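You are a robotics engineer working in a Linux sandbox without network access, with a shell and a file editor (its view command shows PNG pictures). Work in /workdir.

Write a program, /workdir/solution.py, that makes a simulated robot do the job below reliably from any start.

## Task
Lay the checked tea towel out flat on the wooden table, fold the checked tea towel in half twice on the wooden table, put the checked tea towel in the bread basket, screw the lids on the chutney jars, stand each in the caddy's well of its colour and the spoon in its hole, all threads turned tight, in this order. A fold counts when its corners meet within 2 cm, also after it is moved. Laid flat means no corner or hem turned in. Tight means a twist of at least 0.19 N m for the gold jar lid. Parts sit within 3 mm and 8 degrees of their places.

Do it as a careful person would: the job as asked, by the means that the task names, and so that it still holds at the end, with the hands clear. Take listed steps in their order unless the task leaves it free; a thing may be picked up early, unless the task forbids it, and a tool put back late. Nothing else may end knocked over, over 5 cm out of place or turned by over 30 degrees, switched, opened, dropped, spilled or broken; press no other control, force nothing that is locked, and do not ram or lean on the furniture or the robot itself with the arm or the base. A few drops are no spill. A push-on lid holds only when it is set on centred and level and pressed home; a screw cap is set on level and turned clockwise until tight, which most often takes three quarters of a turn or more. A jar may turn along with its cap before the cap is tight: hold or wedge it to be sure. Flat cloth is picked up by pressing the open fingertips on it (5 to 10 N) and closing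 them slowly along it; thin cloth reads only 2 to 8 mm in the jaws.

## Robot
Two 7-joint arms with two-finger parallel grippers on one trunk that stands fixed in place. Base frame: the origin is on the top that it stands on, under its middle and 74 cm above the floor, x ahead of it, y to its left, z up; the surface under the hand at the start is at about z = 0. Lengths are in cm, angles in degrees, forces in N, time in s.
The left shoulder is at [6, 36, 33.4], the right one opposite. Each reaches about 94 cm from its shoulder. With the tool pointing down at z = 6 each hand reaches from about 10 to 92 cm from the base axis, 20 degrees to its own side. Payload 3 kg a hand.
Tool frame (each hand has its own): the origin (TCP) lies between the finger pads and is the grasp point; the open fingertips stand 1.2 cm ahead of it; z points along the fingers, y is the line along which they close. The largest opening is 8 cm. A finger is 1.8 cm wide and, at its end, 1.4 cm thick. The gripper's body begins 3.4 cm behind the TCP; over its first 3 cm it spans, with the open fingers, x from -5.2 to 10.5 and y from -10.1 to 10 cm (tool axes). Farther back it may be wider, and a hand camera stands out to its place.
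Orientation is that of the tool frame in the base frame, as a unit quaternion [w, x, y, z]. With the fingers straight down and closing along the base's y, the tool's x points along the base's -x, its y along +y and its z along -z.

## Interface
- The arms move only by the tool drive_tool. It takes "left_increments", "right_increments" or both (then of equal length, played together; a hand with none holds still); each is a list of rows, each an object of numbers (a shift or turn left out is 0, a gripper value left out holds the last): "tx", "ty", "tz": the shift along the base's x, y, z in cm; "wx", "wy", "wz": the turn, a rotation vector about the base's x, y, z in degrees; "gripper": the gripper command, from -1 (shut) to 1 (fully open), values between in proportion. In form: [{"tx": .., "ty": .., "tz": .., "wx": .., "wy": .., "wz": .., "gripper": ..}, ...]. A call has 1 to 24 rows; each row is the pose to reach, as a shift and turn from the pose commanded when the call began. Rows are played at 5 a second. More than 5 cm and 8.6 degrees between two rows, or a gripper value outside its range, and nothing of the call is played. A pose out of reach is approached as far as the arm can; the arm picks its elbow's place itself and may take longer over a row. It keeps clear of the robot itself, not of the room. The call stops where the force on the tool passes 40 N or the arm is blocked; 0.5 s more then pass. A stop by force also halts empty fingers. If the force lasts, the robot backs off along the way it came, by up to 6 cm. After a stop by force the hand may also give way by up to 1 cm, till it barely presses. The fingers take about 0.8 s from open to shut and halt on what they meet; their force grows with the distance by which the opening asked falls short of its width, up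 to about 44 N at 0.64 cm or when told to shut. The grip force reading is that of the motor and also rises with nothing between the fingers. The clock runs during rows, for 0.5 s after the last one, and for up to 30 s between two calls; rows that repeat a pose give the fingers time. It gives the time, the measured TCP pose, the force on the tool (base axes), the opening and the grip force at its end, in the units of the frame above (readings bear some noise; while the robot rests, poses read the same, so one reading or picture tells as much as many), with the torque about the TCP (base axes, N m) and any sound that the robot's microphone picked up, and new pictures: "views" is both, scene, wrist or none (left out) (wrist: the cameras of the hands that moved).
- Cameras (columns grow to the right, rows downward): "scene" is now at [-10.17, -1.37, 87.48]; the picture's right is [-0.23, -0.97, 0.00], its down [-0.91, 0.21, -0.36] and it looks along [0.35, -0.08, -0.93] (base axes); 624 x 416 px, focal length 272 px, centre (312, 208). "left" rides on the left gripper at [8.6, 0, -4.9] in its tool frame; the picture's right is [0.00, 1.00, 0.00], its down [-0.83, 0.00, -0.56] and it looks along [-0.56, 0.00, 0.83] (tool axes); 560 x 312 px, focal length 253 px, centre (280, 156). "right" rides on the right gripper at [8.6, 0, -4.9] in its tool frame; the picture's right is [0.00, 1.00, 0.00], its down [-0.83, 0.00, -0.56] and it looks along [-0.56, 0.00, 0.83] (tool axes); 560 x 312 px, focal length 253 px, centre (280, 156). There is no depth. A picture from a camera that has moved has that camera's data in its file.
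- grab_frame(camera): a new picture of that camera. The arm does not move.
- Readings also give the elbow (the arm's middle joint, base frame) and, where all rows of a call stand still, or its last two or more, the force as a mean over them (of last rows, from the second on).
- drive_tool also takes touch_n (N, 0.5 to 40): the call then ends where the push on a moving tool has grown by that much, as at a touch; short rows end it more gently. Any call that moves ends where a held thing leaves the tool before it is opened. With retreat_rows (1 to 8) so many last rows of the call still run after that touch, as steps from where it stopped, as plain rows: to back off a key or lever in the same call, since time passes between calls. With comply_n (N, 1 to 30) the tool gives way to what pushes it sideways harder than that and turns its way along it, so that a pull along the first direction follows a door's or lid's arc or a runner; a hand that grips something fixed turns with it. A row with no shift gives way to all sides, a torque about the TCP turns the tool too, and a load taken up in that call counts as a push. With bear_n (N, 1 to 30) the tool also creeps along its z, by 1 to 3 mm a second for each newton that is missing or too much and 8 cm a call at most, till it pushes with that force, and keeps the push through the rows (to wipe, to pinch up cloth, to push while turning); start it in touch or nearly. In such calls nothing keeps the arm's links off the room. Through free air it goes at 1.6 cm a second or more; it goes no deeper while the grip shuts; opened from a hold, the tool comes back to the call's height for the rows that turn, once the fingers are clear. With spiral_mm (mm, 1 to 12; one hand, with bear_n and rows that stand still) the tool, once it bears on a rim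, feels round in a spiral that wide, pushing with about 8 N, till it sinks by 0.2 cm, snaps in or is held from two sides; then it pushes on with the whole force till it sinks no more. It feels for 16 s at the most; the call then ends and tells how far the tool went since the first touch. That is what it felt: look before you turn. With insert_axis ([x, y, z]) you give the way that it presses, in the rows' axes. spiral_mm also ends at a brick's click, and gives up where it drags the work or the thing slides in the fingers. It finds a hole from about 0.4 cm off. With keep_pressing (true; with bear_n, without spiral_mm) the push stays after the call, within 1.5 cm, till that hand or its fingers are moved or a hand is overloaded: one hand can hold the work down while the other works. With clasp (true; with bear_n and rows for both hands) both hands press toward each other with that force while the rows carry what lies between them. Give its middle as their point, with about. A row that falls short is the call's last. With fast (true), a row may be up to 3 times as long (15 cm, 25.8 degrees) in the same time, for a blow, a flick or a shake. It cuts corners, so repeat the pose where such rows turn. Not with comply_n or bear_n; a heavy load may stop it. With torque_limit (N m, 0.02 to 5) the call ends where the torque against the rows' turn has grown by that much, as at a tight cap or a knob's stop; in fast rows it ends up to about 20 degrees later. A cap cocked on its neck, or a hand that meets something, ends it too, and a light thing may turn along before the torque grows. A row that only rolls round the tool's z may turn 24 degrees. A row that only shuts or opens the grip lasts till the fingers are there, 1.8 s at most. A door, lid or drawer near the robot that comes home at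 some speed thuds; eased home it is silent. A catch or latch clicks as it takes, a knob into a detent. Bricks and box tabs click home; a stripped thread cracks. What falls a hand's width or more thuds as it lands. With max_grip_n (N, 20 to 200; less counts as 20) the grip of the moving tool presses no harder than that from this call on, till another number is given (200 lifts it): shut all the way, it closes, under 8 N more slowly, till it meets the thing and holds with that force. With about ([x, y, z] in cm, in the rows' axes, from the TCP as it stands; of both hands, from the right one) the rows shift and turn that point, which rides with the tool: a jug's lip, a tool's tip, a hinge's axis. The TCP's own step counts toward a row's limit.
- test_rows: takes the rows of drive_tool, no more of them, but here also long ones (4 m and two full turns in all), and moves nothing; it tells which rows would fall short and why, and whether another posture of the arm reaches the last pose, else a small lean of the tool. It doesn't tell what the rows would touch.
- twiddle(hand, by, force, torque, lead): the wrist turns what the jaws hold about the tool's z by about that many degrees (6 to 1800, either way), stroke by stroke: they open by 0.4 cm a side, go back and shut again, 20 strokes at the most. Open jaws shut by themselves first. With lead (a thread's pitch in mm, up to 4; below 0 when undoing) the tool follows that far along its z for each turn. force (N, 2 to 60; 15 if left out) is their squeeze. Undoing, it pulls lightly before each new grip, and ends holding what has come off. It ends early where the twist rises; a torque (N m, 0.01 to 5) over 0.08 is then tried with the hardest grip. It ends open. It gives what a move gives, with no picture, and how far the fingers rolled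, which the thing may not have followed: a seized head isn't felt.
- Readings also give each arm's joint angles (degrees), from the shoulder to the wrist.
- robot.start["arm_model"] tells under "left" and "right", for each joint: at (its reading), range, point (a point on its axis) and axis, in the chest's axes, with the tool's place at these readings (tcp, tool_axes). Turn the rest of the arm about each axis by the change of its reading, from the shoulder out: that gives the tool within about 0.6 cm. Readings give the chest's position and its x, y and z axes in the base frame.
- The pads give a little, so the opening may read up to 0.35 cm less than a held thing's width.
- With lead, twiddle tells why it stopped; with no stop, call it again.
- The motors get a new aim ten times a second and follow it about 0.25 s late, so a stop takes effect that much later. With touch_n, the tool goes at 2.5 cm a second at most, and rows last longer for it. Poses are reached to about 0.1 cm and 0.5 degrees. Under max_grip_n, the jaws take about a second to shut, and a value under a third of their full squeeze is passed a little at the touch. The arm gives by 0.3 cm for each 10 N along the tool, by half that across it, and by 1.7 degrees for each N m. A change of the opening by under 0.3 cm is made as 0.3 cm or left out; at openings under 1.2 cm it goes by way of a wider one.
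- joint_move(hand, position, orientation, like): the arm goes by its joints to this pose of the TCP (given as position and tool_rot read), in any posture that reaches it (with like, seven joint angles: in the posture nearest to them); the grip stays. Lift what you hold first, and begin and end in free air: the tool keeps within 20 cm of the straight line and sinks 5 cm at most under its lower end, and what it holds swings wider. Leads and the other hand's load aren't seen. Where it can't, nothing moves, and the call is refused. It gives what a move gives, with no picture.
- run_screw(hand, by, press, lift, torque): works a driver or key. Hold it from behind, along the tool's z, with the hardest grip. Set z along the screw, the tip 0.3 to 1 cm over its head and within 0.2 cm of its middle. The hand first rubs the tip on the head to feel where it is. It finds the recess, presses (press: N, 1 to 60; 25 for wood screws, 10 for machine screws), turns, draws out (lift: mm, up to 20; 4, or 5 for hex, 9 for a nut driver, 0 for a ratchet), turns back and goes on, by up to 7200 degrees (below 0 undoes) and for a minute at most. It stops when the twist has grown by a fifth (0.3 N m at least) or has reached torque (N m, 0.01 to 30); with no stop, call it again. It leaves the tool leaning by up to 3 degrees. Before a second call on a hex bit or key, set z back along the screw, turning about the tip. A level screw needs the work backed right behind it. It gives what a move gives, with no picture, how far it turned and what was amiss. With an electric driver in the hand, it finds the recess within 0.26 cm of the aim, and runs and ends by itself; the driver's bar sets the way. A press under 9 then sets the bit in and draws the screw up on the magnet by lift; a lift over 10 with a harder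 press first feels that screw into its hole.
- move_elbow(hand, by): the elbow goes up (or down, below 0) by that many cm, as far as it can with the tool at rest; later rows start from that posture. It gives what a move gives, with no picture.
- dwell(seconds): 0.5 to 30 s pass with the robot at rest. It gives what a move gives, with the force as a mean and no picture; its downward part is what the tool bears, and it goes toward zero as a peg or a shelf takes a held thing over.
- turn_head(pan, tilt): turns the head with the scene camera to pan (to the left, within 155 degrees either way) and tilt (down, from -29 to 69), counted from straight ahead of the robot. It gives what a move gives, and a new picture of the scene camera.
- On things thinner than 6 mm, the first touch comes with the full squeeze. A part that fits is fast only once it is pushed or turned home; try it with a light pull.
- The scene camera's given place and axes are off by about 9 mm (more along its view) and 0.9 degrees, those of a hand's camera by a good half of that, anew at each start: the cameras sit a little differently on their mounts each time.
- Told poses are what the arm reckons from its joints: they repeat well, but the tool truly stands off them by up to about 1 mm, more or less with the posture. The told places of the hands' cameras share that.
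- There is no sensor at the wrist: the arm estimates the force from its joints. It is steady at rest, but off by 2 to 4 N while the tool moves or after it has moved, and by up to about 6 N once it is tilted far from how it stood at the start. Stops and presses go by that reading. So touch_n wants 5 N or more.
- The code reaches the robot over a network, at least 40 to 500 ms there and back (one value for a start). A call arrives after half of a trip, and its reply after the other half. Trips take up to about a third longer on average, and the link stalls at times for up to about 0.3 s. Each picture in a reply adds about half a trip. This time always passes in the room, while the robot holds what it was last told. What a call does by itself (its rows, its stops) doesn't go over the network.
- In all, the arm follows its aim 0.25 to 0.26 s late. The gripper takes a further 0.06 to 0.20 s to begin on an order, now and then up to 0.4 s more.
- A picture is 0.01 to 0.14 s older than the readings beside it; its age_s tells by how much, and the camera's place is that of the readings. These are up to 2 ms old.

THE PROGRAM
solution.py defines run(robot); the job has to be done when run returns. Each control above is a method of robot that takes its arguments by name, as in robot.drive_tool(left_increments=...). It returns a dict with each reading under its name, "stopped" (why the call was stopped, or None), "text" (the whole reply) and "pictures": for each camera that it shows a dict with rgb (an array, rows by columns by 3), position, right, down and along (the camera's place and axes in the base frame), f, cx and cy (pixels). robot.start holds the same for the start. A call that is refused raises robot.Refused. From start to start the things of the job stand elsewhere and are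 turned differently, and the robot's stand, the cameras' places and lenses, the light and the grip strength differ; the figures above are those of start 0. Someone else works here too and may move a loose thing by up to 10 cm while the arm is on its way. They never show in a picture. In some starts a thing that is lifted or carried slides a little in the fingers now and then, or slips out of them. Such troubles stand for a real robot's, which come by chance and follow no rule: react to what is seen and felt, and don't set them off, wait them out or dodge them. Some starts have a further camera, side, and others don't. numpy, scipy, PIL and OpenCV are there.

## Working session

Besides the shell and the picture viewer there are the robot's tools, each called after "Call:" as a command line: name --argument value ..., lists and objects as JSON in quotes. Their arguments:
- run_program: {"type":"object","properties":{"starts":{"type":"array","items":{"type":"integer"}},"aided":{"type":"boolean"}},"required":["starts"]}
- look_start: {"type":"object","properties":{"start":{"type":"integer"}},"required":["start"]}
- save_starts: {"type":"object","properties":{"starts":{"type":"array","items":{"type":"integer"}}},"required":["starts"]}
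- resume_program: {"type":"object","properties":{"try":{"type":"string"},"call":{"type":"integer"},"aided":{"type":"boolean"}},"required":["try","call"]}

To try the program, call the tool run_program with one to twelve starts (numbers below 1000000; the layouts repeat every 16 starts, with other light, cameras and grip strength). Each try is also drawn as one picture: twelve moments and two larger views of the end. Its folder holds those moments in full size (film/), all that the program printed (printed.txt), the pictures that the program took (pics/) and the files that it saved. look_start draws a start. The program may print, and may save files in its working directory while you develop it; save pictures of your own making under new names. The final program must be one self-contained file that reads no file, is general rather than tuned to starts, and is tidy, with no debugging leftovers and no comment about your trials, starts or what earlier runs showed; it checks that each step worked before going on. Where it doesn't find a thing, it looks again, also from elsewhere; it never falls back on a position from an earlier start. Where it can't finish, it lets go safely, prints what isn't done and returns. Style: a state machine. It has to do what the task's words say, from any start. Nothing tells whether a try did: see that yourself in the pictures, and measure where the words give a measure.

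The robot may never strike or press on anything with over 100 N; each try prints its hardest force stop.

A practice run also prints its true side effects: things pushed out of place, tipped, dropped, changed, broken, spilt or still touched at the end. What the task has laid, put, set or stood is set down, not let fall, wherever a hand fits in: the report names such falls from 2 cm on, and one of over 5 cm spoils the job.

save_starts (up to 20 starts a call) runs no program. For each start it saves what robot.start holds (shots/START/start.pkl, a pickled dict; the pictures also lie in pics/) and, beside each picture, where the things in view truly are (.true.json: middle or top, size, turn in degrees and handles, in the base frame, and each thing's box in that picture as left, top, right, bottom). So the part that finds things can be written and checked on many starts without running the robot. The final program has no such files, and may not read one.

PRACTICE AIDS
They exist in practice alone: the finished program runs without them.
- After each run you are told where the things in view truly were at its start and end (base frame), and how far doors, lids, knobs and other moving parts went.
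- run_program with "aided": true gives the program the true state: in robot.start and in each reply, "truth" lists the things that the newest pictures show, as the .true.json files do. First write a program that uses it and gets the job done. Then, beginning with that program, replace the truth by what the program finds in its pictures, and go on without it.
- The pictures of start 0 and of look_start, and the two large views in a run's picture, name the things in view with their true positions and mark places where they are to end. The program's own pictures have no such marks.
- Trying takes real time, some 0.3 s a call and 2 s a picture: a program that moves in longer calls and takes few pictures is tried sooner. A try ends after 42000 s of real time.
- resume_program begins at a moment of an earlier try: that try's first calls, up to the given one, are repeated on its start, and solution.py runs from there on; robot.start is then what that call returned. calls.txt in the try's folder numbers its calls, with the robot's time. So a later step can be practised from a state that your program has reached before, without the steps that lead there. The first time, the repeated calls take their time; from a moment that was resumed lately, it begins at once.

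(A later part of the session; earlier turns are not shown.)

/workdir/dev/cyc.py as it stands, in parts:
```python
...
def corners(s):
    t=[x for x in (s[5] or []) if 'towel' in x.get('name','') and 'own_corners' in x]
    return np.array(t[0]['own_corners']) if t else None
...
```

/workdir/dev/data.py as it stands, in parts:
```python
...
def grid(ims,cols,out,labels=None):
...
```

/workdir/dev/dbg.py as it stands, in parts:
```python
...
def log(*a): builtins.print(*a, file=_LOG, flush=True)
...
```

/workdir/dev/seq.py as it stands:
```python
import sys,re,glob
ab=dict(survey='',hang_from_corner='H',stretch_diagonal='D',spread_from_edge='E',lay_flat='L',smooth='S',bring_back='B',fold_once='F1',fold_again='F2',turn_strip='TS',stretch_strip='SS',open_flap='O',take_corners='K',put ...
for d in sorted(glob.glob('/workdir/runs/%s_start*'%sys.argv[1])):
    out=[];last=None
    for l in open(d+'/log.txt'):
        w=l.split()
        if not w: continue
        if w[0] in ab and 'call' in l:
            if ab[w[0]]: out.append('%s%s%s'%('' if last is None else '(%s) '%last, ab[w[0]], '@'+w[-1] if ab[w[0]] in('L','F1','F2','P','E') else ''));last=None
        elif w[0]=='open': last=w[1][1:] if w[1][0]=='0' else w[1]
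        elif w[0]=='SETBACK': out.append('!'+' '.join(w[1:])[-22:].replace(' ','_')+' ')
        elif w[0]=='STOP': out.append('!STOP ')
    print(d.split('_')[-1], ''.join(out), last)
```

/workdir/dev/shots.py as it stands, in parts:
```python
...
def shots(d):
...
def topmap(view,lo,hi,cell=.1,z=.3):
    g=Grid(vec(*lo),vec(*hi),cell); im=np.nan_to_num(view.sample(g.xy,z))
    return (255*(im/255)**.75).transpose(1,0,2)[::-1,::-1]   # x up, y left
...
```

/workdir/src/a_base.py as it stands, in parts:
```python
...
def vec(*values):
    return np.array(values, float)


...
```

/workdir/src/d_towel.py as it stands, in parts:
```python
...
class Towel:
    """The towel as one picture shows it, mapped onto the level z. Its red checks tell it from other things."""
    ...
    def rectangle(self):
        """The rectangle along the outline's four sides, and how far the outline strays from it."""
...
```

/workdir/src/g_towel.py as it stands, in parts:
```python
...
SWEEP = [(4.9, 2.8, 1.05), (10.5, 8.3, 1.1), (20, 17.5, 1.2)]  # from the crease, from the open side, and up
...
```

Call:
run_program --starts '[0,1,2,3,4,5,6,7,8,9,10,11]' --aided true

```text
start 0: the program ran to its end; ended at 1414 s after 676 calls; force stops 0; side effects: none; picture: runs/201_start0/film.png
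truly, at the start (base frame, cm): checked tea towel middle [22.6, -24.2, 1.8], its own corners [[19.6, -16.6, 0.1], [14.1, -22.2, 2.0], [29.0, -35.4, 0.3], [36.9, -20.6, 0.1]], 31% lying open; wooden table top [36.9, -26.2, 0.0], turned -90.0 degrees; wooden caddy middle [22.1, 2.3, 1.2], turned -101.0 degrees; cilantro chutney jar middle [30.8, 18.6, 3.0], turned -85.0 degrees; tomato chutney jar middle [23.0, 18.0, 3.0], turned -85.0 degrees; chutney spoon middle [19.4, 14.4, 6.3], turned -85.0 degrees; gold jar lid middle [15.2, 17.3, 1.1], turned -85.0 degrees; gold jar lid middle [7.4, 16.6, 1.1], turned -85.0 degrees; bread basket middle [20.7, -56.4, 2.0], turned -77.0 degrees; leaflet middle [64.6, -24.0, 13.3], turned -90.0 degrees
truly, at the end (base frame, cm): checked tea towel middle [22.6, -57.1, 0.9], its own corners [[29.3, -47.1, 1.6], [28.4, -48.4, 3.4], [29.9, -47.0, 0.9], [29.6, -47.3, 1.4]], 26% lying open; wooden table top [36.9, -26.2, 0.0], turned -90.0 degrees; bread basket top [20.7, -56.4, 0.5], turned -77.0 degrees; wooden caddy middle [22.1, 2.3, 1.2], turned -101.0 degrees; cilantro chutney jar middle [30.8, 18.6, 3.0], turned -85.0 degrees; tomato chutney jar middle [23.0, 18.0, 3.0], turned -85.0 degrees; chutney spoon middle [19.4, 14.4, 6.3], turned -85.0 degrees; gold jar lid middle [15.2, 17.3, 1.1], turned -85.0 degrees; gold jar lid middle [7.4, 16.6, 1.1], turned -85.0 degrees; bread basket middle [20.7, -56.4, 2.0], turned -77.0 degrees

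start 1: the program ran to its end; ended at 1169 s after 605 calls; force stops 0; side effects: none; picture: runs/201_start1/film.png
truly, at the start (base frame, cm): checked tea towel middle [22.6, -24.2, 1.8], its own corners [[19.6, -16.6, 0.1], [14.1, -22.2, 2.0], [29.0, -35.4, 0.3], [36.9, -20.6, 0.1]], 31% lying open; wooden table top [36.9, -26.2, 0.0], turned -90.0 degrees; wooden caddy middle [23.9, 1.7, 1.2], turned -74.0 degrees; cilantro chutney jar middle [30.9, 18.0, 3.0], turned -93.0 degrees; tomato chutney jar middle [23.2, 18.5, 3.0], turned -93.0 degrees; chutney spoon middle [19.1, 15.5, 6.3], turned -93.0 degrees; gold jar lid middle [15.4, 18.9, 1.1], turned -93.0 degrees; gold jar lid middle [7.6, 19.4, 1.1], turned -93.0 degrees; leaflet middle [63.5, -19.4, 13.3], turned -84.0 degrees; bread basket middle [16.4, -58.5, 2.0], turned -92.0 degrees
truly, at the end (base frame, cm): checked tea towel middle [18.2, -59.6, 0.9], its own corners [[26.4, -51.0, 0.8], [26.4, -50.7, 0.6], [26.7, -51.4, 2.1], [26.6, -51.3, 0.9]], 26% lying open; wooden table top [36.9, -26.2, 0.0], turned -90.0 degrees; bread basket top [16.4, -58.5, 0.5], turned -92.0 degrees; wooden caddy middle [23.9, 1.7, 1.2], turned -74.0 degrees; cilantro chutney jar middle [30.9, 18.0, 3.0], turned -93.0 degrees; tomato chutney jar middle [23.2, 18.5, 3.0], turned -93.0 degrees; chutney spoon middle [19.1, 15.5, 6.3], turned -93.0 degrees; gold jar lid middle [15.4, 18.9, 1.1], turned -93.0 degrees; gold jar lid middle [7.6, 19.4, 1.1], turned -93.0 degrees; bread basket middle [16.4, -58.5, 2.0], turned -92.0 degrees

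start 2: the program ran to its end; ended at 1646 s after 849 calls; force stops 0; side effects: none; picture: runs/201_start2/film.png
truly, at the start (base frame, cm): checked tea towel middle [22.6, -24.2, 1.8], its own corners [[19.6, -16.6, 0.1], [14.1, -22.2, 2.0], [29.0, -35.4, 0.3], [36.9, -20.6, 0.1]], 31% lying open; wooden table top [36.9, -26.2, 0.0], turned -90.0 degrees; bread basket top [21.6, -57.0, 0.5], turned -86.0 degrees; wooden caddy middle [20.5, 4.9, 1.2], turned -80.0 degrees; cilantro chutney jar middle [31.1, 20.7, 3.0], turned -82.0 degrees; tomato chutney jar middle [23.4, 19.6, 3.0], turned -82.0 degrees; chutney spoon middle [19.9, 15.9, 6.3], turned -82.0 degrees; gold jar lid middle [15.6, 18.5, 1.1], turned -82.0 degrees; gold jar lid middle [7.9, 17.4, 1.1], turned -82.0 degrees; leaflet middle [62.4, -21.5, 13.3], turned -91.0 degrees; bread basket middle [21.6, -57.0, 2.0], turned -86.0 degrees
truly, at the end (base frame, cm): checked tea towel middle [56.9, 29.2, 0.9], its own corners [[54.4, 9.3, 0.1], [67.4, 14.9, 0.5], [68.1, 49.0, 0.1], [45.1, 44.4, 0.1]], 56% lying open; wooden table top [36.9, -26.2, 0.0], turned -90.0 degrees; bread basket top [21.6, -57.0, 0.5], turned -86.0 degrees; wooden caddy middle [20.5, 4.9, 1.2], turned -80.0 degrees; cilantro chutney jar middle [31.1, 20.7, 3.0], turned -82.0 degrees; tomato chutney jar middle [23.4, 19.6, 3.0], turned -82.0 degrees; chutney spoon middle [19.9, 15.9, 6.3], turned -82.0 degrees; gold jar lid middle [15.6, 18.5, 1.1], turned -82.0 degrees; gold jar lid middle [7.9, 17.4, 1.1], turned -82.0 degrees; leaflet middle [62.4, -21.5, 13.3], turned -91.0 degrees

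start 3: the program ran to its end; ended at 1623 s after 812 calls; force stops 1, the hardest at 48 N; side effects: none; picture: runs/201_start3/film.png
truly, at the start (base frame, cm): checked tea towel middle [22.6, -24.2, 1.8], its own corners [[19.6, -16.6, 0.1], [14.1, -22.2, 2.0], [29.0, -35.4, 0.3], [36.9, -20.6, 0.1]], 31% lying open; wooden table top [36.9, -26.2, 0.0], turned -90.0 degrees; wooden caddy middle [20.5, 2.7, 1.2], turned -87.0 degrees; cilantro chutney jar middle [31.0, 18.0, 3.0], turned -86.0 degrees; tomato chutney jar middle [23.2, 17.5, 3.0], turned -86.0 degrees; chutney spoon middle [19.5, 14.1, 6.3], turned -86.0 degrees; gold jar lid middle [15.4, 17.0, 1.1], turned -86.0 degrees; gold jar lid middle [7.7, 16.5, 1.1], turned -86.0 degrees; leaflet middle [65.6, -25.3, 13.3], turned -88.0 degrees; bread basket middle [21.6, -57.3, 2.0], turned -91.0 degrees
truly, at the end (base frame, cm): checked tea towel middle [52.0, 29.7, 0.4], its own corners [[37.3, 10.7, 0.7], [67.0, 11.4, 1.6], [67.1, 49.8, 0.2], [38.4, 48.4, 0.1]], 90% lying open; wooden table top [36.9, -26.2, 0.0], turned -90.0 degrees; wooden caddy middle [20.5, 2.7, 1.2], turned -87.0 degrees; cilantro chutney jar middle [31.0, 18.0, 3.0], turned -86.0 degrees; tomato chutney jar middle [23.2, 17.5, 3.0], turned -86.0 degrees; chutney spoon middle [19.5, 14.1, 6.3], turned -86.0 degrees; gold jar lid middle [15.4, 17.0, 1.1], turned -86.0 degrees; gold jar lid middle [7.7, 16.5, 1.1], turned -86.0 degrees; narrow dish middle [19.3, 17.3, 1.3], turned -86.0 degrees; leaflet middle [65.6, -25.3, 13.3], turned -88.0 degrees

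start 4: the program ran to its end; ended at 1892 s after 877 calls; force stops 0; side effects: none; picture: runs/201_start4/film.png
truly, at the start (base frame, cm): checked tea towel middle [22.6, -24.2, 1.8], its own corners [[19.6, -16.6, 0.1], [14.1, -22.2, 2.0], [29.0, -35.4, 0.3], [36.9, -20.6, 0.1]], 31% lying open; wooden table top [36.9, -26.2, 0.0], turned -90.0 degrees; bread basket top [20.5, -56.4, 0.5], turned -84.0 degrees; wooden caddy middle [23.6, 2.9, 1.2], turned -89.0 degrees; cilantro chutney jar middle [30.8, 17.1, 3.0], turned -97.0 degrees; tomato chutney jar middle [23.0, 18.1, 3.0], turned -97.0 degrees; chutney spoon middle [18.8, 15.4, 6.3], turned -97.0 degrees; gold jar lid middle [15.3, 19.1, 1.1], turned -97.0 degrees; gold jar lid middle [7.6, 20.1, 1.1], turned -97.0 degrees; leaflet middle [64.7, -18.5, 13.3], turned -90.0 degrees; bread basket middle [20.5, -56.4, 2.0], turned -84.0 degrees
truly, at the end (base frame, cm): checked tea towel middle [22.2, -56.4, 1.2], its own corners [[29.5, -47.8, 1.5], [29.6, -48.0, 1.4], [29.7, -47.7, 1.2], [29.8, -47.9, 0.6]], 26% lying open; wooden table top [36.9, -26.2, 0.0], turned -90.0 degrees; bread basket top [20.5, -56.4, 0.5], turned -84.0 degrees; wooden caddy middle [23.6, 2.9, 1.2], turned -89.0 degrees; cilantro chutney jar middle [30.8, 17.1, 3.0], turned -97.0 degrees; tomato chutney jar middle [23.0, 18.1, 3.0], turned -97.0 degrees; chutney spoon middle [18.8, 15.4, 6.3], turned -97.0 degrees; gold jar lid middle [15.3, 19.1, 1.1], turned -97.0 degrees; gold jar lid middle [7.6, 20.1, 1.1], turned -97.0 degrees; bread basket middle [20.5, -56.4, 2.0], turned -84.0 degrees

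start 5: the program ran to its end; ended at 1652 s after 824 calls; force stops 0; side effects: none; picture: runs/201_start5/film.png
truly, at the start (base frame, cm): checked tea towel middle [22.6, -24.2, 1.8], its own corners [[19.6, -16.6, 0.1], [14.1, -22.2, 2.0], [29.0, -35.4, 0.3], [36.9, -20.6, 0.1]], 31% lying open; wooden table top [36.9, -26.2, 0.0], turned -90.0 degrees; wooden caddy middle [19.7, 2.0, 1.2], turned -118.0 degrees; cilantro chutney jar middle [31.1, 17.5, 3.0], turned -90.0 degrees; tomato chutney jar middle [23.3, 17.5, 3.0], turned -90.0 degrees; chutney spoon middle [19.4, 14.3, 6.3], turned -90.0 degrees; gold jar lid middle [15.5, 17.5, 1.1], turned -90.0 degrees; gold jar lid middle [7.7, 17.5, 1.1], turned -90.0 degrees; leaflet middle [63.0, -19.5, 13.3], turned -85.0 degrees; bread basket middle [17.9, -57.8, 2.0], turned -83.0 degrees
truly, at the end (base frame, cm): checked tea towel middle [56.9, 29.5, 0.6], its own corners [[43.7, 48.8, 1.1], [69.1, 46.7, 0.1], [65.7, 12.5, 0.1], [45.6, 11.7, 1.4]], 76% lying open; wooden table top [36.9, -26.2, 0.0], turned -90.0 degrees; wooden caddy middle [19.7, 2.0, 1.2], turned -118.0 degrees; cilantro chutney jar middle [31.1, 17.5, 3.0], turned -90.0 degrees; tomato chutney jar middle [23.3, 17.5, 3.0], turned -90.0 degrees; chutney spoon middle [19.4, 14.3, 6.3], turned -90.0 degrees; gold jar lid middle [15.5, 17.5, 1.1], turned -90.0 degrees; gold jar lid middle [7.7, 17.5, 1.1], turned -90.0 degrees; leaflet middle [63.0, -19.5, 13.3], turned -85.0 degrees

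start 6: the program ran to its end; ended at 1598 s after 1648 calls; force stops 1, the hardest at 150 N; side effects: none; picture: runs/201_start6/film.png
truly, at the start (base frame, cm): checked tea towel middle [22.6, -24.2, 1.8], its own corners [[19.6, -16.6, 0.1], [14.1, -22.2, 2.0], [29.0, -35.4, 0.3], [36.9, -20.6, 0.1]], 31% lying open; wooden table top [36.9, -26.2, 0.0], turned -90.0 degrees; bread basket top [22.2, -57.5, 0.5], turned -87.0 degrees; wooden caddy middle [20.6, 4.2, 1.2], turned -80.0 degrees; cilantro chutney jar middle [31.3, 18.7, 3.0], turned -92.0 degrees; tomato chutney jar middle [23.5, 18.9, 3.0], turned -92.0 degrees; chutney spoon middle [19.5, 15.8, 6.3], turned -92.0 degrees; gold jar lid middle [15.7, 19.1, 1.1], turned -92.0 degrees; gold jar lid middle [7.9, 19.3, 1.1], turned -92.0 degrees; leaflet middle [63.0, -21.8, 13.3], turned -87.0 degrees; bread basket middle [22.2, -57.5, 2.0], turned -87.0 degrees
truly, at the end (base frame, cm): checked tea towel middle [28.9, -45.2, 2.9], its own corners [[32.3, -39.8, 2.1], [38.6, -43.9, 1.0], [38.7, -43.5, 0.1], [37.4, -43.8, 0.1]], 16% lying open; wooden table top [36.9, -26.2, 0.0], turned -90.0 degrees; bread basket top [22.2, -57.5, 0.5], turned -87.0 degrees; wooden caddy middle [20.6, 4.2, 1.2], turned -80.0 degrees; cilantro chutney jar middle [31.3, 18.7, 3.0], turned -92.0 degrees; tomato chutney jar middle [23.5, 18.9, 3.0], turned -92.0 degrees; chutney spoon middle [19.5, 15.8, 6.3], turned -92.0 degrees; gold jar lid middle [15.7, 19.1, 1.1], turned -92.0 degrees; gold jar lid middle [7.9, 19.3, 1.1], turned -92.0 degrees; bread basket middle [22.2, -57.5, 2.0], turned -87.0 degrees; leaflet middle [63.0, -21.8, 13.3], turned -87.0 degrees

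start 7: the program ran to its end; ended at 1738 s after 924 calls; force stops 0; side effects: none; picture: runs/201_start7/film.png
truly, at the start (base frame, cm): checked tea towel middle [22.6, -24.2, 1.8], its own corners [[19.6, -16.6, 0.1], [14.1, -22.2, 2.0], [29.0, -35.4, 0.3], [36.9, -20.6, 0.1]], 31% lying open; wooden table top [36.9, -26.2, 0.0], turned -90.0 degrees; bread basket top [18.5, -58.3, 0.5], turned -86.0 degrees; wooden caddy middle [18.1, 4.0, 1.2], turned -104.0 degrees; cilantro chutney jar middle [30.9, 20.2, 3.0], turned -84.0 degrees; tomato chutney jar middle [23.2, 19.4, 3.0], turned -84.0 degrees; chutney spoon middle [19.6, 15.8, 6.3], turned -84.0 degrees; gold jar lid middle [15.4, 18.5, 1.1], turned -84.0 degrees; gold jar lid middle [7.7, 17.6, 1.1], turned -84.0 degrees; leaflet middle [64.2, -19.4, 13.3], turned -94.0 degrees; bread basket middle [18.5, -58.3, 2.0], turned -86.0 degrees
truly, at the end (base frame, cm): checked tea towel middle [43.7, 19.2, 1.3], its own corners [[37.0, 10.3, 0.1], [42.4, 6.1, 0.8], [58.6, 34.6, 0.3], [35.4, 27.9, 0.1]], 40% lying open; wooden table top [36.9, -26.2, 0.0], turned -90.0 degrees; bread basket top [18.5, -58.3, 0.5], turned -86.0 degrees; wooden caddy middle [18.1, 4.0, 1.2], turned -104.0 degrees; cilantro chutney jar middle [30.9, 20.2, 3.0], turned -84.0 degrees; tomato chutney jar middle [23.2, 19.4, 3.0], turned -84.0 degrees; chutney spoon middle [19.6, 15.8, 6.3], turned -84.0 degrees; gold jar lid middle [15.4, 18.5, 1.1], turned -84.0 degrees; gold jar lid middle [7.7, 17.6, 1.1], turned -84.0 degrees; narrow dish middle [19.3, 18.9, 1.3], turned -84.0 degrees; leaflet middle [64.2, -19.4, 13.3], turned -94.0 degrees; crossbar middle [36.9, 18.0, -31.5], turned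 -90.0 degrees

start 8: the program ran to its end; ended at 1196 s after 612 calls; force stops 2, the hardest at 60 N; side effects: none; picture: runs/201_start8/film.png
truly, at the start (base frame, cm): checked tea towel middle [22.6, -24.2, 1.8], its own corners [[19.6, -16.6, 0.1], [14.1, -22.2, 2.0], [29.0, -35.4, 0.3], [36.9, -20.6, 0.1]], 31% lying open; wooden table top [36.9, -26.2, 0.0], turned -90.0 degrees; bread basket top [20.0, -59.3, 0.5], turned -90.0 degrees; wooden caddy middle [23.3, 1.8, 1.2], turned -78.0 degrees; cilantro chutney jar middle [31.3, 21.7, 3.0], turned -84.0 degrees; tomato chutney jar middle [23.5, 20.9, 3.0], turned -84.0 degrees; chutney spoon middle [19.9, 17.3, 6.3], turned -84.0 degrees; gold jar lid middle [15.7, 20.1, 1.1], turned -84.0 degrees; gold jar lid middle [8.0, 19.3, 1.1], turned -84.0 degrees; leaflet middle [65.6, -23.4, 13.3], turned -94.0 degrees; bread basket middle [20.0, -59.3, 2.0], turned -90.0 degrees
truly, at the end (base frame, cm): checked tea towel middle [21.8, -59.8, 1.1], its own corners [[30.4, -51.4, 0.9], [30.6, -51.5, 0.6], [30.0, -52.3, 1.1], [30.3, -52.5, 1.0]], 26% lying open; wooden table top [36.9, -26.2, 0.0], turned -90.0 degrees; bread basket top [20.0, -59.3, 0.5], turned -90.0 degrees; wooden caddy middle [23.3, 1.8, 1.2], turned -78.0 degrees; cilantro chutney jar middle [31.3, 21.7, 3.0], turned -84.0 degrees; tomato chutney jar middle [23.5, 20.9, 3.0], turned -84.0 degrees; chutney spoon middle [19.9, 17.3, 6.3], turned -84.0 degrees; gold jar lid middle [15.7, 20.1, 1.1], turned -84.0 degrees; gold jar lid middle [8.0, 19.3, 1.1], turned -84.0 degrees; bread basket middle [20.0, -59.3, 2.0], turned -90.0 degrees

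start 9: the program ran to its end; ended at 1618 s after 828 calls; force stops 0; side effects: none; picture: runs/201_start9/film.png
truly, at the start (base frame, cm): checked tea towel middle [22.6, -24.2, 1.8], its own corners [[19.6, -16.6, 0.1], [14.1, -22.2, 2.0], [29.0, -35.4, 0.3], [36.9, -20.6, 0.1]], 31% lying open; wooden table top [36.9, -26.2, 0.0], turned -90.0 degrees; wooden caddy middle [20.8, 2.0, 1.2], turned -101.0 degrees; cilantro chutney jar middle [31.1, 17.5, 3.0], turned -90.0 degrees; tomato chutney jar middle [23.3, 17.5, 3.0], turned -90.0 degrees; chutney spoon middle [19.4, 14.3, 6.3], turned -90.0 degrees; gold jar lid middle [15.5, 17.5, 1.1], turned -90.0 degrees; gold jar lid middle [7.7, 17.5, 1.1], turned -90.0 degrees; leaflet middle [63.1, -25.7, 13.3], turned -81.0 degrees; bread basket middle [21.0, -57.7, 2.0], turned -86.0 degrees
truly, at the end (base frame, cm): checked tea towel middle [57.7, 41.8, 1.7], its own corners [[60.8, 48.2, 2.0], [54.6, 32.8, 0.1], [69.0, 42.6, 0.1], [47.0, 40.0, 2.7]], 21% lying open; wooden table top [36.9, -26.2, 0.0], turned -90.0 degrees; wooden caddy middle [20.8, 2.0, 1.2], turned -101.0 degrees; cilantro chutney jar middle [31.1, 17.5, 3.0], turned -90.0 degrees; tomato chutney jar middle [23.3, 17.5, 3.0], turned -90.0 degrees; chutney spoon middle [19.4, 14.3, 6.3], turned -90.0 degrees; gold jar lid middle [15.5, 17.5, 1.1], turned -90.0 degrees; gold jar lid middle [7.7, 17.5, 1.1], turned -90.0 degrees; narrow dish middle [19.4, 17.5, 1.3], turned -90.0 degrees

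start 10: the program ran to its end; ended at 1886 s after 1205 calls; force stops 0; side effects: none; picture: runs/201_start10/film.png
truly, at the start (base frame, cm): checked tea towel middle [22.6, -24.2, 1.8], its own corners [[19.6, -16.6, 0.1], [14.1, -22.2, 2.0], [29.0, -35.4, 0.3], [36.9, -20.6, 0.1]], 31% lying open; wooden table top [36.9, -26.2, 0.0], turned -90.0 degrees; wooden caddy middle [24.1, 3.7, 1.2], turned -100.0 degrees; cilantro chutney jar middle [31.3, 16.7, 3.0], turned -95.0 degrees; tomato chutney jar middle [23.5, 17.3, 3.0], turned -95.0 degrees; chutney spoon middle [19.3, 14.5, 6.3], turned -95.0 degrees; gold jar lid middle [15.7, 18.0, 1.1], turned -95.0 degrees; gold jar lid middle [8.0, 18.6, 1.1], turned -95.0 degrees; leaflet middle [66.2, -22.7, 13.3], turned -88.0 degrees; bread basket middle [21.6, -58.2, 2.0], turned -94.0 degrees
truly, at the end (base frame, cm): checked tea towel middle [59.3, 46.7, 1.8], its own corners [[41.0, 39.5, 1.2], [61.6, 54.2, -1.9], [56.1, 45.4, 0.1], [68.1, 49.7, 5.2]], 19% lying open; wooden table top [36.9, -26.2, 0.0], turned -90.0 degrees; wooden caddy middle [24.1, 3.7, 1.2], turned -100.0 degrees; cilantro chutney jar middle [31.3, 16.7, 3.0], turned -95.0 degrees; tomato chutney jar middle [23.5, 17.3, 3.0], turned -95.0 degrees; chutney spoon middle [19.3, 14.5, 6.3], turned -95.0 degrees; gold jar lid middle [15.7, 18.0, 1.1], turned -95.0 degrees; gold jar lid middle [8.0, 18.6, 1.1], turned -95.0 degrees; bread basket middle [21.6, -58.2, 2.0], turned -94.0 degrees

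start 11: the program ran to its end; ended at 1629 s after 808 calls; force stops 1, the hardest at 44 N; side effects: none; picture: runs/201_start11/film.png
truly, at the start (base frame, cm): checked tea towel middle [22.6, -24.2, 1.8], its own corners [[19.6, -16.6, 0.1], [14.1, -22.2, 2.0], [29.0, -35.4, 0.3], [36.9, -20.6, 0.1]], 31% lying open; wooden table top [36.9, -26.2, 0.0], turned -90.0 degrees; wooden caddy middle [23.4, 5.2, 1.2], turned -102.0 degrees; cilantro chutney jar middle [31.3, 18.0, 3.0], turned -89.0 degrees; tomato chutney jar middle [23.5, 18.0, 3.0], turned -89.0 degrees; chutney spoon middle [19.6, 14.7, 6.3], turned -89.0 degrees; gold jar lid middle [15.7, 17.9, 1.1], turned -89.0 degrees; gold jar lid middle [7.9, 17.8, 1.1], turned -89.0 degrees; leaflet middle [65.8, -23.5, 13.3], turned -91.0 degrees; bread basket middle [20.9, -57.5, 2.0], turned -90.0 degrees
truly, at the end (base frame, cm): checked tea towel middle [41.3, 22.5, 1.1], its own corners [[36.2, 43.1, 0.1], [49.7, 37.7, 0.1], [40.6, 2.1, 1.1], [39.0, 9.4, 0.1]], 33% lying open; wooden table top [36.9, -26.2, 0.0], turned -90.0 degrees; wooden caddy middle [23.4, 5.2, 1.2], turned -102.0 degrees; cilantro chutney jar middle [31.3, 18.0, 3.0], turned -89.0 degrees; tomato chutney jar middle [23.5, 18.0, 3.0], turned -89.0 degrees; chutney spoon middle [19.6, 14.7, 6.3], turned -89.0 degrees; gold jar lid middle [15.7, 17.9, 1.1], turned -89.0 degrees; gold jar lid middle [7.9, 17.8, 1.1], turned -89.0 degrees; narrow dish middle [19.6, 17.9, 1.3], turned -89.0 degrees; leaflet middle [65.8, -23.5, 13.3], turned -91.0 degrees
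```

```bash
cd /workdir; python3 dev/seq.py 201 | sed 's/^\(start[0-9]*\).*\(forced_.\)/\1 \2/' | cut -c1-760; python3 dev/seq.py 201 | sed 's/forced_.*//' | cut -c1-200
```

```text
start0 forced_Q (.27) r(.25) HD(.34) E@303(.71) HD(.48) E@356(.53) HD(.49) E@397(.63) L@423(.90) S(.97) S(.99) L@463(.97) S(.97) S(.99) B(.99) Z(.99) Z!_the_hand_at_the_towel r(.99) Z!_the_hand_at_the_towel r(.99) F1@539(.51) TS(.50) B(.51) B(.50) F2@602O(.26) B(.27) KP@665C None
start1 forced_Q (.27) r(.25) H!STOP D(.24) HD(.20) HD(.17) H!STOP D(.27) HD(.40) E@393(.79) L@419(.90) S(.97) S(.99) B(.99) B(.99) F1@475(.53) TS(.51) B(.51) F2@530O(.26) B(.26) KP@593C None
start10 forced_Q (.27) r(.26) HD(.16) H!STOP D(.18) HD(.38) HD(.28) HD!STOP !ld_thing_left_the_tool (.28) r(.24) HD(.23) HD(.22) HD(.27) E@499(.35) HD(.19) H!no_longer_where_it_was r(.19) H!no_longer_where_it_was r(.19) H!no_longer_where_it_was r(.19) H!no_longer_where_it_was r(.19) H!no_longer_where_it_was r(.19) H!no_longer_where_it_was r(.19) H!no_longer_where_it_was r(.19) H!no_longer_where_it_was r(.19) H!no_longer_where_it_was r(.19) H!no_longer_where_it_was r(.19) H!no_longer_where_it_was r(.19) H!no_longer_where_it_was r(.19) H!no_longer_where_it_was r(.19) H!no_longer_where_it_was r(.19) H!no_longer_where_it_was r(.19) H!no_longer_where_it_was r(.19) H!no_longer_where_it_was r(.19) H!no_longer_where_it_was r(.19) H!no_longer_where_it_was r(.
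start11 forced_Q (.27) r(.27) HD(.17) HD(.17) H!STOP D(.30) H!STOP D(.28) E@803 .32
start2 forced_H (.52) r(.52) HD(.40) HD(.39) HD(.37) E@296(.56) HD!no_longer_where_it_was (.43) r(.40) H!STOP D(.42) E@375(.73) L@401(.77) HD(.38) E@458(.63) L@484(.89) S(.94) S(.96) Z(.96) Z!_the_hand_at_the_towel r(.96) Z!_the_hand_at_the_towel r(.96) L@554!s_no_hold_on_the_towel r(.19) H!STOP D(.31) E@611(.52) HD(.48) E@652(.75) L@680(.87) S(.87) S(.89) L@720(.89) S(.89) S(.88) L@761(.88) S(.89) S(.89) HD(.50) E@831 .49
start3 forced_D r(.23) HD(.30) HD(.37) E@332(.32) HD(.34) E@375(.47) HD(.24) HD(.25) HD(.31) E@466(.74) L@492(.92) S(.96) B(.96) Z(.97) F1@542!STOP !STOP (.52) TS(.51) B(.51) HD(.27) H!no_longer_where_it_was r(.26) HD(.47) E@671!STOP (.55) HD(.38) E@726(.55) HD(.49) E@767(.66) L@793 None
start4 forced_B r(.26) HT!_11.1,_31.8,_0.0,_0.0] r!,_3.5,_90.0,_0.0,_0.0] (.15) HT!no_longer_where_it_was r(.26) HT!_11.1,_31.8,_0.0,_0.0] r(.30) HD(.21) HD(.31) HD!no_longer_where_it_was (.52) r(.46) HD(.40) E@553(.47) HD(.20) H!no_longer_where_it_was r(.20) HD(.36) E@630(.52) HD(.34) E@681(.71) L@707(.94) S(.99) B(.97) F1@749(.51) TS(.51) B(.51) F2@803O(.25) B(.27) KP@866C None
start5 forced_Q (.26) r(.26) HD(.33) E@302(.63) HD(.30) E@357(.53) HD(.34) E@401(.81) L@427(.97) S(.98) S(.98) L@469(.92) S(.97) S(.98) L@509(.92) S(.96) S(.97) HD(.45) E@577(.51) HD(.42) E@618(.67) L@644(.79) L@672(.79) L@696(.81) S(.88) S(.88) HD(.41) E@764(.50) HD(.41) E@805 .46
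start6 forced_P r(.16) H!13.0,_-60.4,_0.0,_0.0] r(.16) HT!STOP !e_from_after_the_stop) r(.16) H!13.0,_-58.6,_0.0,_0.0] r(.16) H!13.0,_-57.4,_0.0,_0.0] r(.16) H!13.0,_-57.6,_0.0,_0.0] r(.16) H!13.0,_-59.0,_0.0,_0.0] r(.16) H!13.0,_-57.9,_0.0,_0.0] r(.16) H!13.0,_-59.8,_0.0,_0.0] r(.16) H!13.0,_-61.0,_0.0,_0.0] r(.16) H!13.0,_-57.7,_0.0,_0.0] r(.16) H!13.0,_-57.6,_0.0,_0.0] r(.16) H!13.0,_-59.4,_0.0,_0.0] r(.16) H!13.0,_-60.1,_0.0,_0.0] r(.16) H!13.0,_-58.0,_0.0,_0.0] r(.16) H!13.0,_-57.6,_0.0,_0.0] r(.16) H!13.0,_-59.9,_0.0,_0.0] r(.16) H!13.0,_-60.3,_0.0,_0.0] r(.16) H!13.0,_-60.1,_0.0,_0.0] r(.16) H!13.0,_-60.0,_0.0,_0.0] r(.16) H!13.0,_-59.8,_0.0,_0.0] r(.16) H!13.0,_-57.8,_0.0,_0.0] r(.16) H!13.0,_-60.9,_0.0,_0.0] r(.16) H!13.0,_-59.9,_0.0,_0.0] r
start7 forced_Q (.26) r(.27) HD(.25) HD(.35) E@919 .38
start8 forced_Q (.25) r(.26) HD(.18) HD(.28) HD(.37) E@359(.69) L@385(.84) S(.90) S(.96) L@427(.92) S(.98) B(.98) F1@469(.51) TS(.50) B(.50) B!STOP !e_from_after_the_stop) r(.51) F2@537O(.26) B(.27) KP@600C None
start9 forced_X r(.44) HD(.53) E@116(.69) L@141!STOP (.97) B(.98) F1@176(.50) TS(.51) B(.51) B(.50) B(.50) B(.51) HD!_the_hand_at_the_towel (.41) r(.38) HD(.36) HD(.41) E@332(.53) HD(.38) E@373(.72) L@402(.97) B(.96) Z!_the_hand_at_the_towel r(.96) Z!_the_hand_at_the_towel r(.96) Z!_the_hand_at_the_towel r(.96) F1@466(.49) TS(.50) B(.51) HD(.45) E@556!STOP (.78) L@582!STOP (.98) B(.98) F1@615(.50) TS(.50) B(.50) HD(.34) E@698(.64) HD(.41) E@757(.41) H!STOP D(.37) HD .20
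start0 (.31) HD(.46) E@105(.68) L@131(.97) B(.99) F1@165(.50) TS(.51) B(.51) F2@220O(.26) B!
start1 (.31) HD(.40) E@99(.70) L@125(.99) B(1.00) F1@159(.51) TS(.51) B(.51) F2@214O(.26) B!
start10 (.31) HD(.46) E@103(.69) L@129(.97) S(.98) B(.97) F1@171(.51) TS(.51) B(.51) B(.52) F2@234O(.26) B!
start11 (.31) HD(.46) E@97(.69) L@125(.97) S(1.00) F1@158(.51) TS(.51) B(.51) B(.51) B(.50) B(.51) F2@236O(.26) B(.26) HD(.29) HD(.27) HD(.35) HD(.25) HD(.35) HD(.32) E@428(.69) HD(.38) E@482(.53) HD(
start2 (.31) HD(.47) E@97(.71) L@122(.97) S(.99) S(1.00) B(.98) F1@172!
start3 (.31) HD(.46) E@108(.70) L@136(.98) S(1.00) F1@169!STOP (.52) TS(.51) B(.51) F2@223O(.25) B(.27) K!
start4 (.31) HD(.51) E@105(.65) L@131!STOP (.94) S(.97) S(.99) L@174(.98) S(.99) B(.99) F1@216(.52) TS(.51) B(.51) B(.52) F2@279O(.25) B(.27) KP@342!
start5 (.31) HD(.40) E@99(.78) L@124(.94) S(.99) F1@156(.52) TS(.51) B(.51) B(.50) F2@219O(.26) B!
start6 (.31) H!3.0,_-146.7,_0.0,_0.0] r(.31) HD(.31) E@125(.52) HD(.42) E@169(.77) L@196(.95) S(.98) S(.99) L@238!STOP (.98) S(.99) F1@271(.50) TS(.50) B(.50) B(.51) F2@333O(.26) B(.26) K!
start7 (.31) HD(.45) E@97(.68) L@125(.97) B(1.00) F1@158(.51) TS(.51) B(.51) B(.52) F2@221O(.26) HD(.19) HD(.29) HD(.31) HD(.35) E@364(.71) L@392!STOP (.97) S(.99) B(.97) Z(.97) F1@442(.46) TS(.46) B(
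start8 (.31) HD(.47) E@97(.67) L@125(.96) S(1.00) B(.97) F1@167(.52) TS(.51) B(.51) B!STOP (.51) F2@230O!
start9 (.31) H!
```

```bash
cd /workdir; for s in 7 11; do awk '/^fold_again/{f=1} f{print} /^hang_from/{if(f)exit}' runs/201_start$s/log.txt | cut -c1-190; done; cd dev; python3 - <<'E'
from cyc import *
ims=[];lab=[]
for n in (7,11,0,1,3,4,5,6,8,10):
    S=shots('/workdir/runs/201_start%d'%n); k=0
    i0=next(i for i,s in enumerate(S) if s[0]=='open_flap')
    for s in S[i0:i0+(3 if n in (7,11) else 2)]:
            v=s[4](); lo,hi=vec(41,31),vec(69,56); cell=.09
            im=np.ascontiguousarray(topmap(v,lo,hi,cell)).astype(np.uint8); px=lambda p:(int((hi[1]-p[1])/cell),int((hi[0]-p[0])/cell))
            for p in corners(s): cv2.circle(im,px(p),2,(0,0,255),-1)
            if s is S[i0]:
                T=Towel(v,vec(55,44),32); box,_=T.rectangle()
                P=[px(box.corners()[1]+a*box.ahead-r*box.left) for a,r,u in SWEEP]; cv2.polylines(im,[np.array(P)],False,(0,255,0),1)
            ims.append(im); lab.append('%s@%d'%(n,s[2]))
grid(ims,6,'/tmp/m.png',lab)
E
```

```text
fold_again  354.4 call 221
   grip left 0.29
   shut c2 [26.1 53.   0.8] 3:(0.3,0.1,0.0) 0:(39.5,-0.2,0.0) 1:(39.6,-0.3,-1.4) SPREAD 39.63 mid [46.0, 45.6, 0.2] w 0.29 2.70 call 228
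   let go c2 [66.7 52.9  0.5] 3:(-0.4,-0.8,-1.0) 0:(-1.1,-0.2,-1.1) 1:(-0.9,-0.3,-1.3) SPREAD 1.61 mid [55.9, 46.5, 0.6] w 2.40 2.70 call 233
open_flap  392.9 call 233
   look o True [56.02 45.24] 19.6x16.1 y-1.4 s4.54 e0.31 (65.8,37.2|0.90) (46.5,53.9|0.89) (46.2,37.2|0.81) 
         open 0.26 top 3.5 [[65.6,52.7,-0.6],[65.8,52.6,-0.8],[66.7,52.9,0.5],[66.3,52.1,-0.5]] SPREAD 1.61
   look o True [56.58 45.24] 20.6x16.3 y-1.6 s1.53 e0.91 (46.6,54.0|0.89) (46.1,37.3|0.89) (67.0,37.3|0.68) 
         open 0.26 top 1.9 [[65.7,52.8,-0.4],[65.8,52.8,-0.6],[66.8,53.0,0.8],[66.3,52.5,-0.4]] SPREAD 1.73
   look o True [56.49 45.2 ] 20.7x16.3 y-1.1 s1.86 e0.89 (46.5,53.8|0.89) (46.1,37.1|0.87) (66.8,37.1|0.69) (67.0,51.7|0.62) 
         open 0.26 top 1.9 [[65.7,52.8,-0.4],[65.8,52.8,-0.6],[66.8,53.0,0.8],[66.3,52.5,-0.4]] SPREAD 1.73
survey  442.6 call 258
   look o True [56.52 45.22] 20.6x16.3 y-1.2 s2.07 e0.90 (46.0,37.2|0.89) (46.5,53.9|0.89) (66.9,51.6|0.66) (66.9,37.2|0.65) 
         open 0.26 top 1.8 [[65.7,52.8,-0.4],[65.8,52.8,-0.6],[66.8,53.0,0.8],[66.3,52.5,-0.4]] SPREAD 1.73
hang_from_corner  446.1 call 261
fold_again  387.5 call 236
   grip left 0.29
   shut c2 [26.2 52.6  0.9] 3:(0.3,0.0,0.0) 0:(39.4,0.5,-0.3) 1:(39.5,0.4,-1.5) SPREAD 39.53 mid [46.1, 45.6, 0.2] w 0.29 2.70 call 243
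   let go c2 [66.5 52.9  1.2] 3:(0.1,-1.0,-1.1) 0:(-0.5,0.2,-1.3) 1:(-0.5,0.1,-1.7) SPREAD 1.77 mid [56.0, 46.8, 0.6] w 2.38 2.70 call 248
open_flap  426.0 call 248
   look o True [56.01 45.53] 19.8x15.8 y-3.7 s4.28 e0.31 (65.7,37.2|0.88) (46.9,54.5|0.88) (45.7,38.2|0.77) 
         open 0.25 top 3.5 [[66.0,53.1,-0.1],[66.0,53.0,-0.5],[66.5,52.9,1.2],[66.6,51.9,0.1]] SPREAD 1.77
   look o True [56.32 45.47] 20.4x16.0 y-3.7 s0.78 e0.92 (45.8,38.0|0.88) (46.9,54.4|0.87) (66.0,36.8|0.87) (67.4,52.5|0.60) 
         open 0.26 top 1.8 [[66.0,53.2,0.0],[66.0,53.1,-0.5],[66.8,52.8,0.8],[66.6,52.3,0.2]] SPREAD 1.56
survey  458.0 call 265
   look o True [56.4 41. ] 20.4x16.3 y-3.9 s0.27 e0.92 (46.8,49.9|0.90) (66.0,32.1|0.88) (45.7,33.5|0.88) (67.3,48.3|0.87) 
         open 0.26 top 1.8 [[66.1,48.6,0.5],[66.2,48.6,0.3],[66.9,48.2,1.2],[66.7,47.7,0.5]] SPREAD 1.21
bring_back  460.2 call 268
survey  469.1 call 273
   look o True [55.52 45.15] 20.4x16.3 y0.4 s1.36 e0.93 (45.2,53.4|0.89) (45.5,36.8|0.89) (65.8,37.0|0.84) (65.9,52.7|0.61) 
         open 0.26 top 1.8 [[64.7,53.5,0.1],[64.7,53.3,-0.5],[65.5,53.2,0.8],[65.3,52.6,0.3]] SPREAD 1.53
hang_from_corner  471.6 call 276
```

View /tmp/m.png

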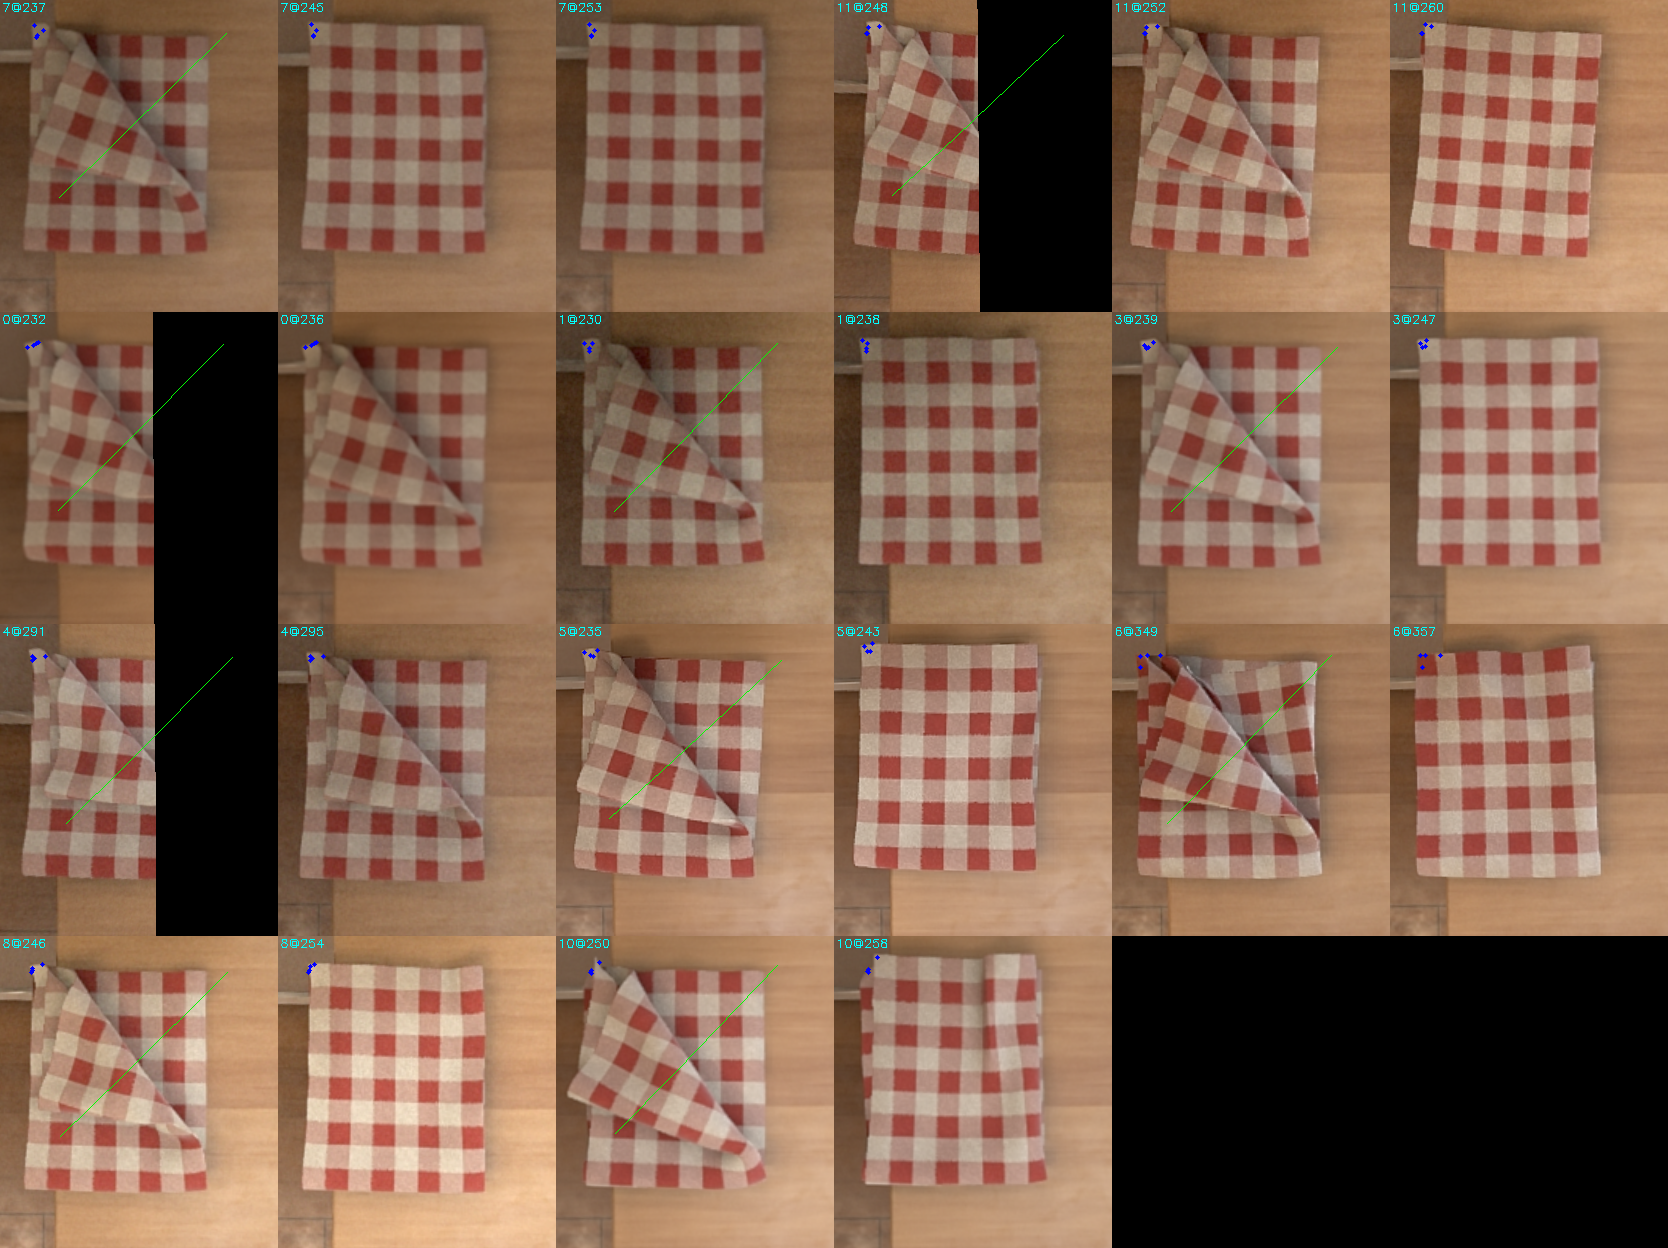

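```bash
cd /workdir/dev; python3 - <<'E'
from cyc import *
import re
ims=[];lab=[]
def add(n,s,c,half=(24,13)):
    v=s[4](); lo,hi=vec(*c)-half,vec(*c)+half; cell=.12
    im=np.ascontiguousarray(topmap(v,lo,hi,cell)).astype(np.uint8); px=lambda p:(int((hi[1]-p[1])/cell),int((hi[0]-p[0])/cell))
    T=Towel(v,vec(*c),32); box,st=T.rectangle()
    cv2.polylines(im,[np.array([px(p) for p in T.outline])],True,(0,255,0),1)
    for p in corners(s): cv2.circle(im,px(p),2,(0,0,255),-1)
    ims.append(im); lab.append('%s@%d s%.1f %.1fx%.1f'%(n,s[2],st,box.depth,box.breadth))
for n in (9,3,7,11):
    d='/workdir/runs/201_start%d'%n; t=open(d+'/log.txt').read(); S=shots(d)
    st=[(m[1],int(m[2])) for m in re.finditer(r'^([a-z_]+)  [0-9.]+ call (\d+)',t,re.M) if m[1]!='survey']
    for (a,ca),(b,cb) in zip(st,st[1:]):
        if b=='hang_from_corner' and a in('bring_back','turn_strip','open_flap','fold_once'):
            s=[s for s in S if s[2]<=cb][-1]; add(n,s,(48,45))
grid(ims,8,'/tmp/m.png',lab)
E
```

```text
(no output)
```

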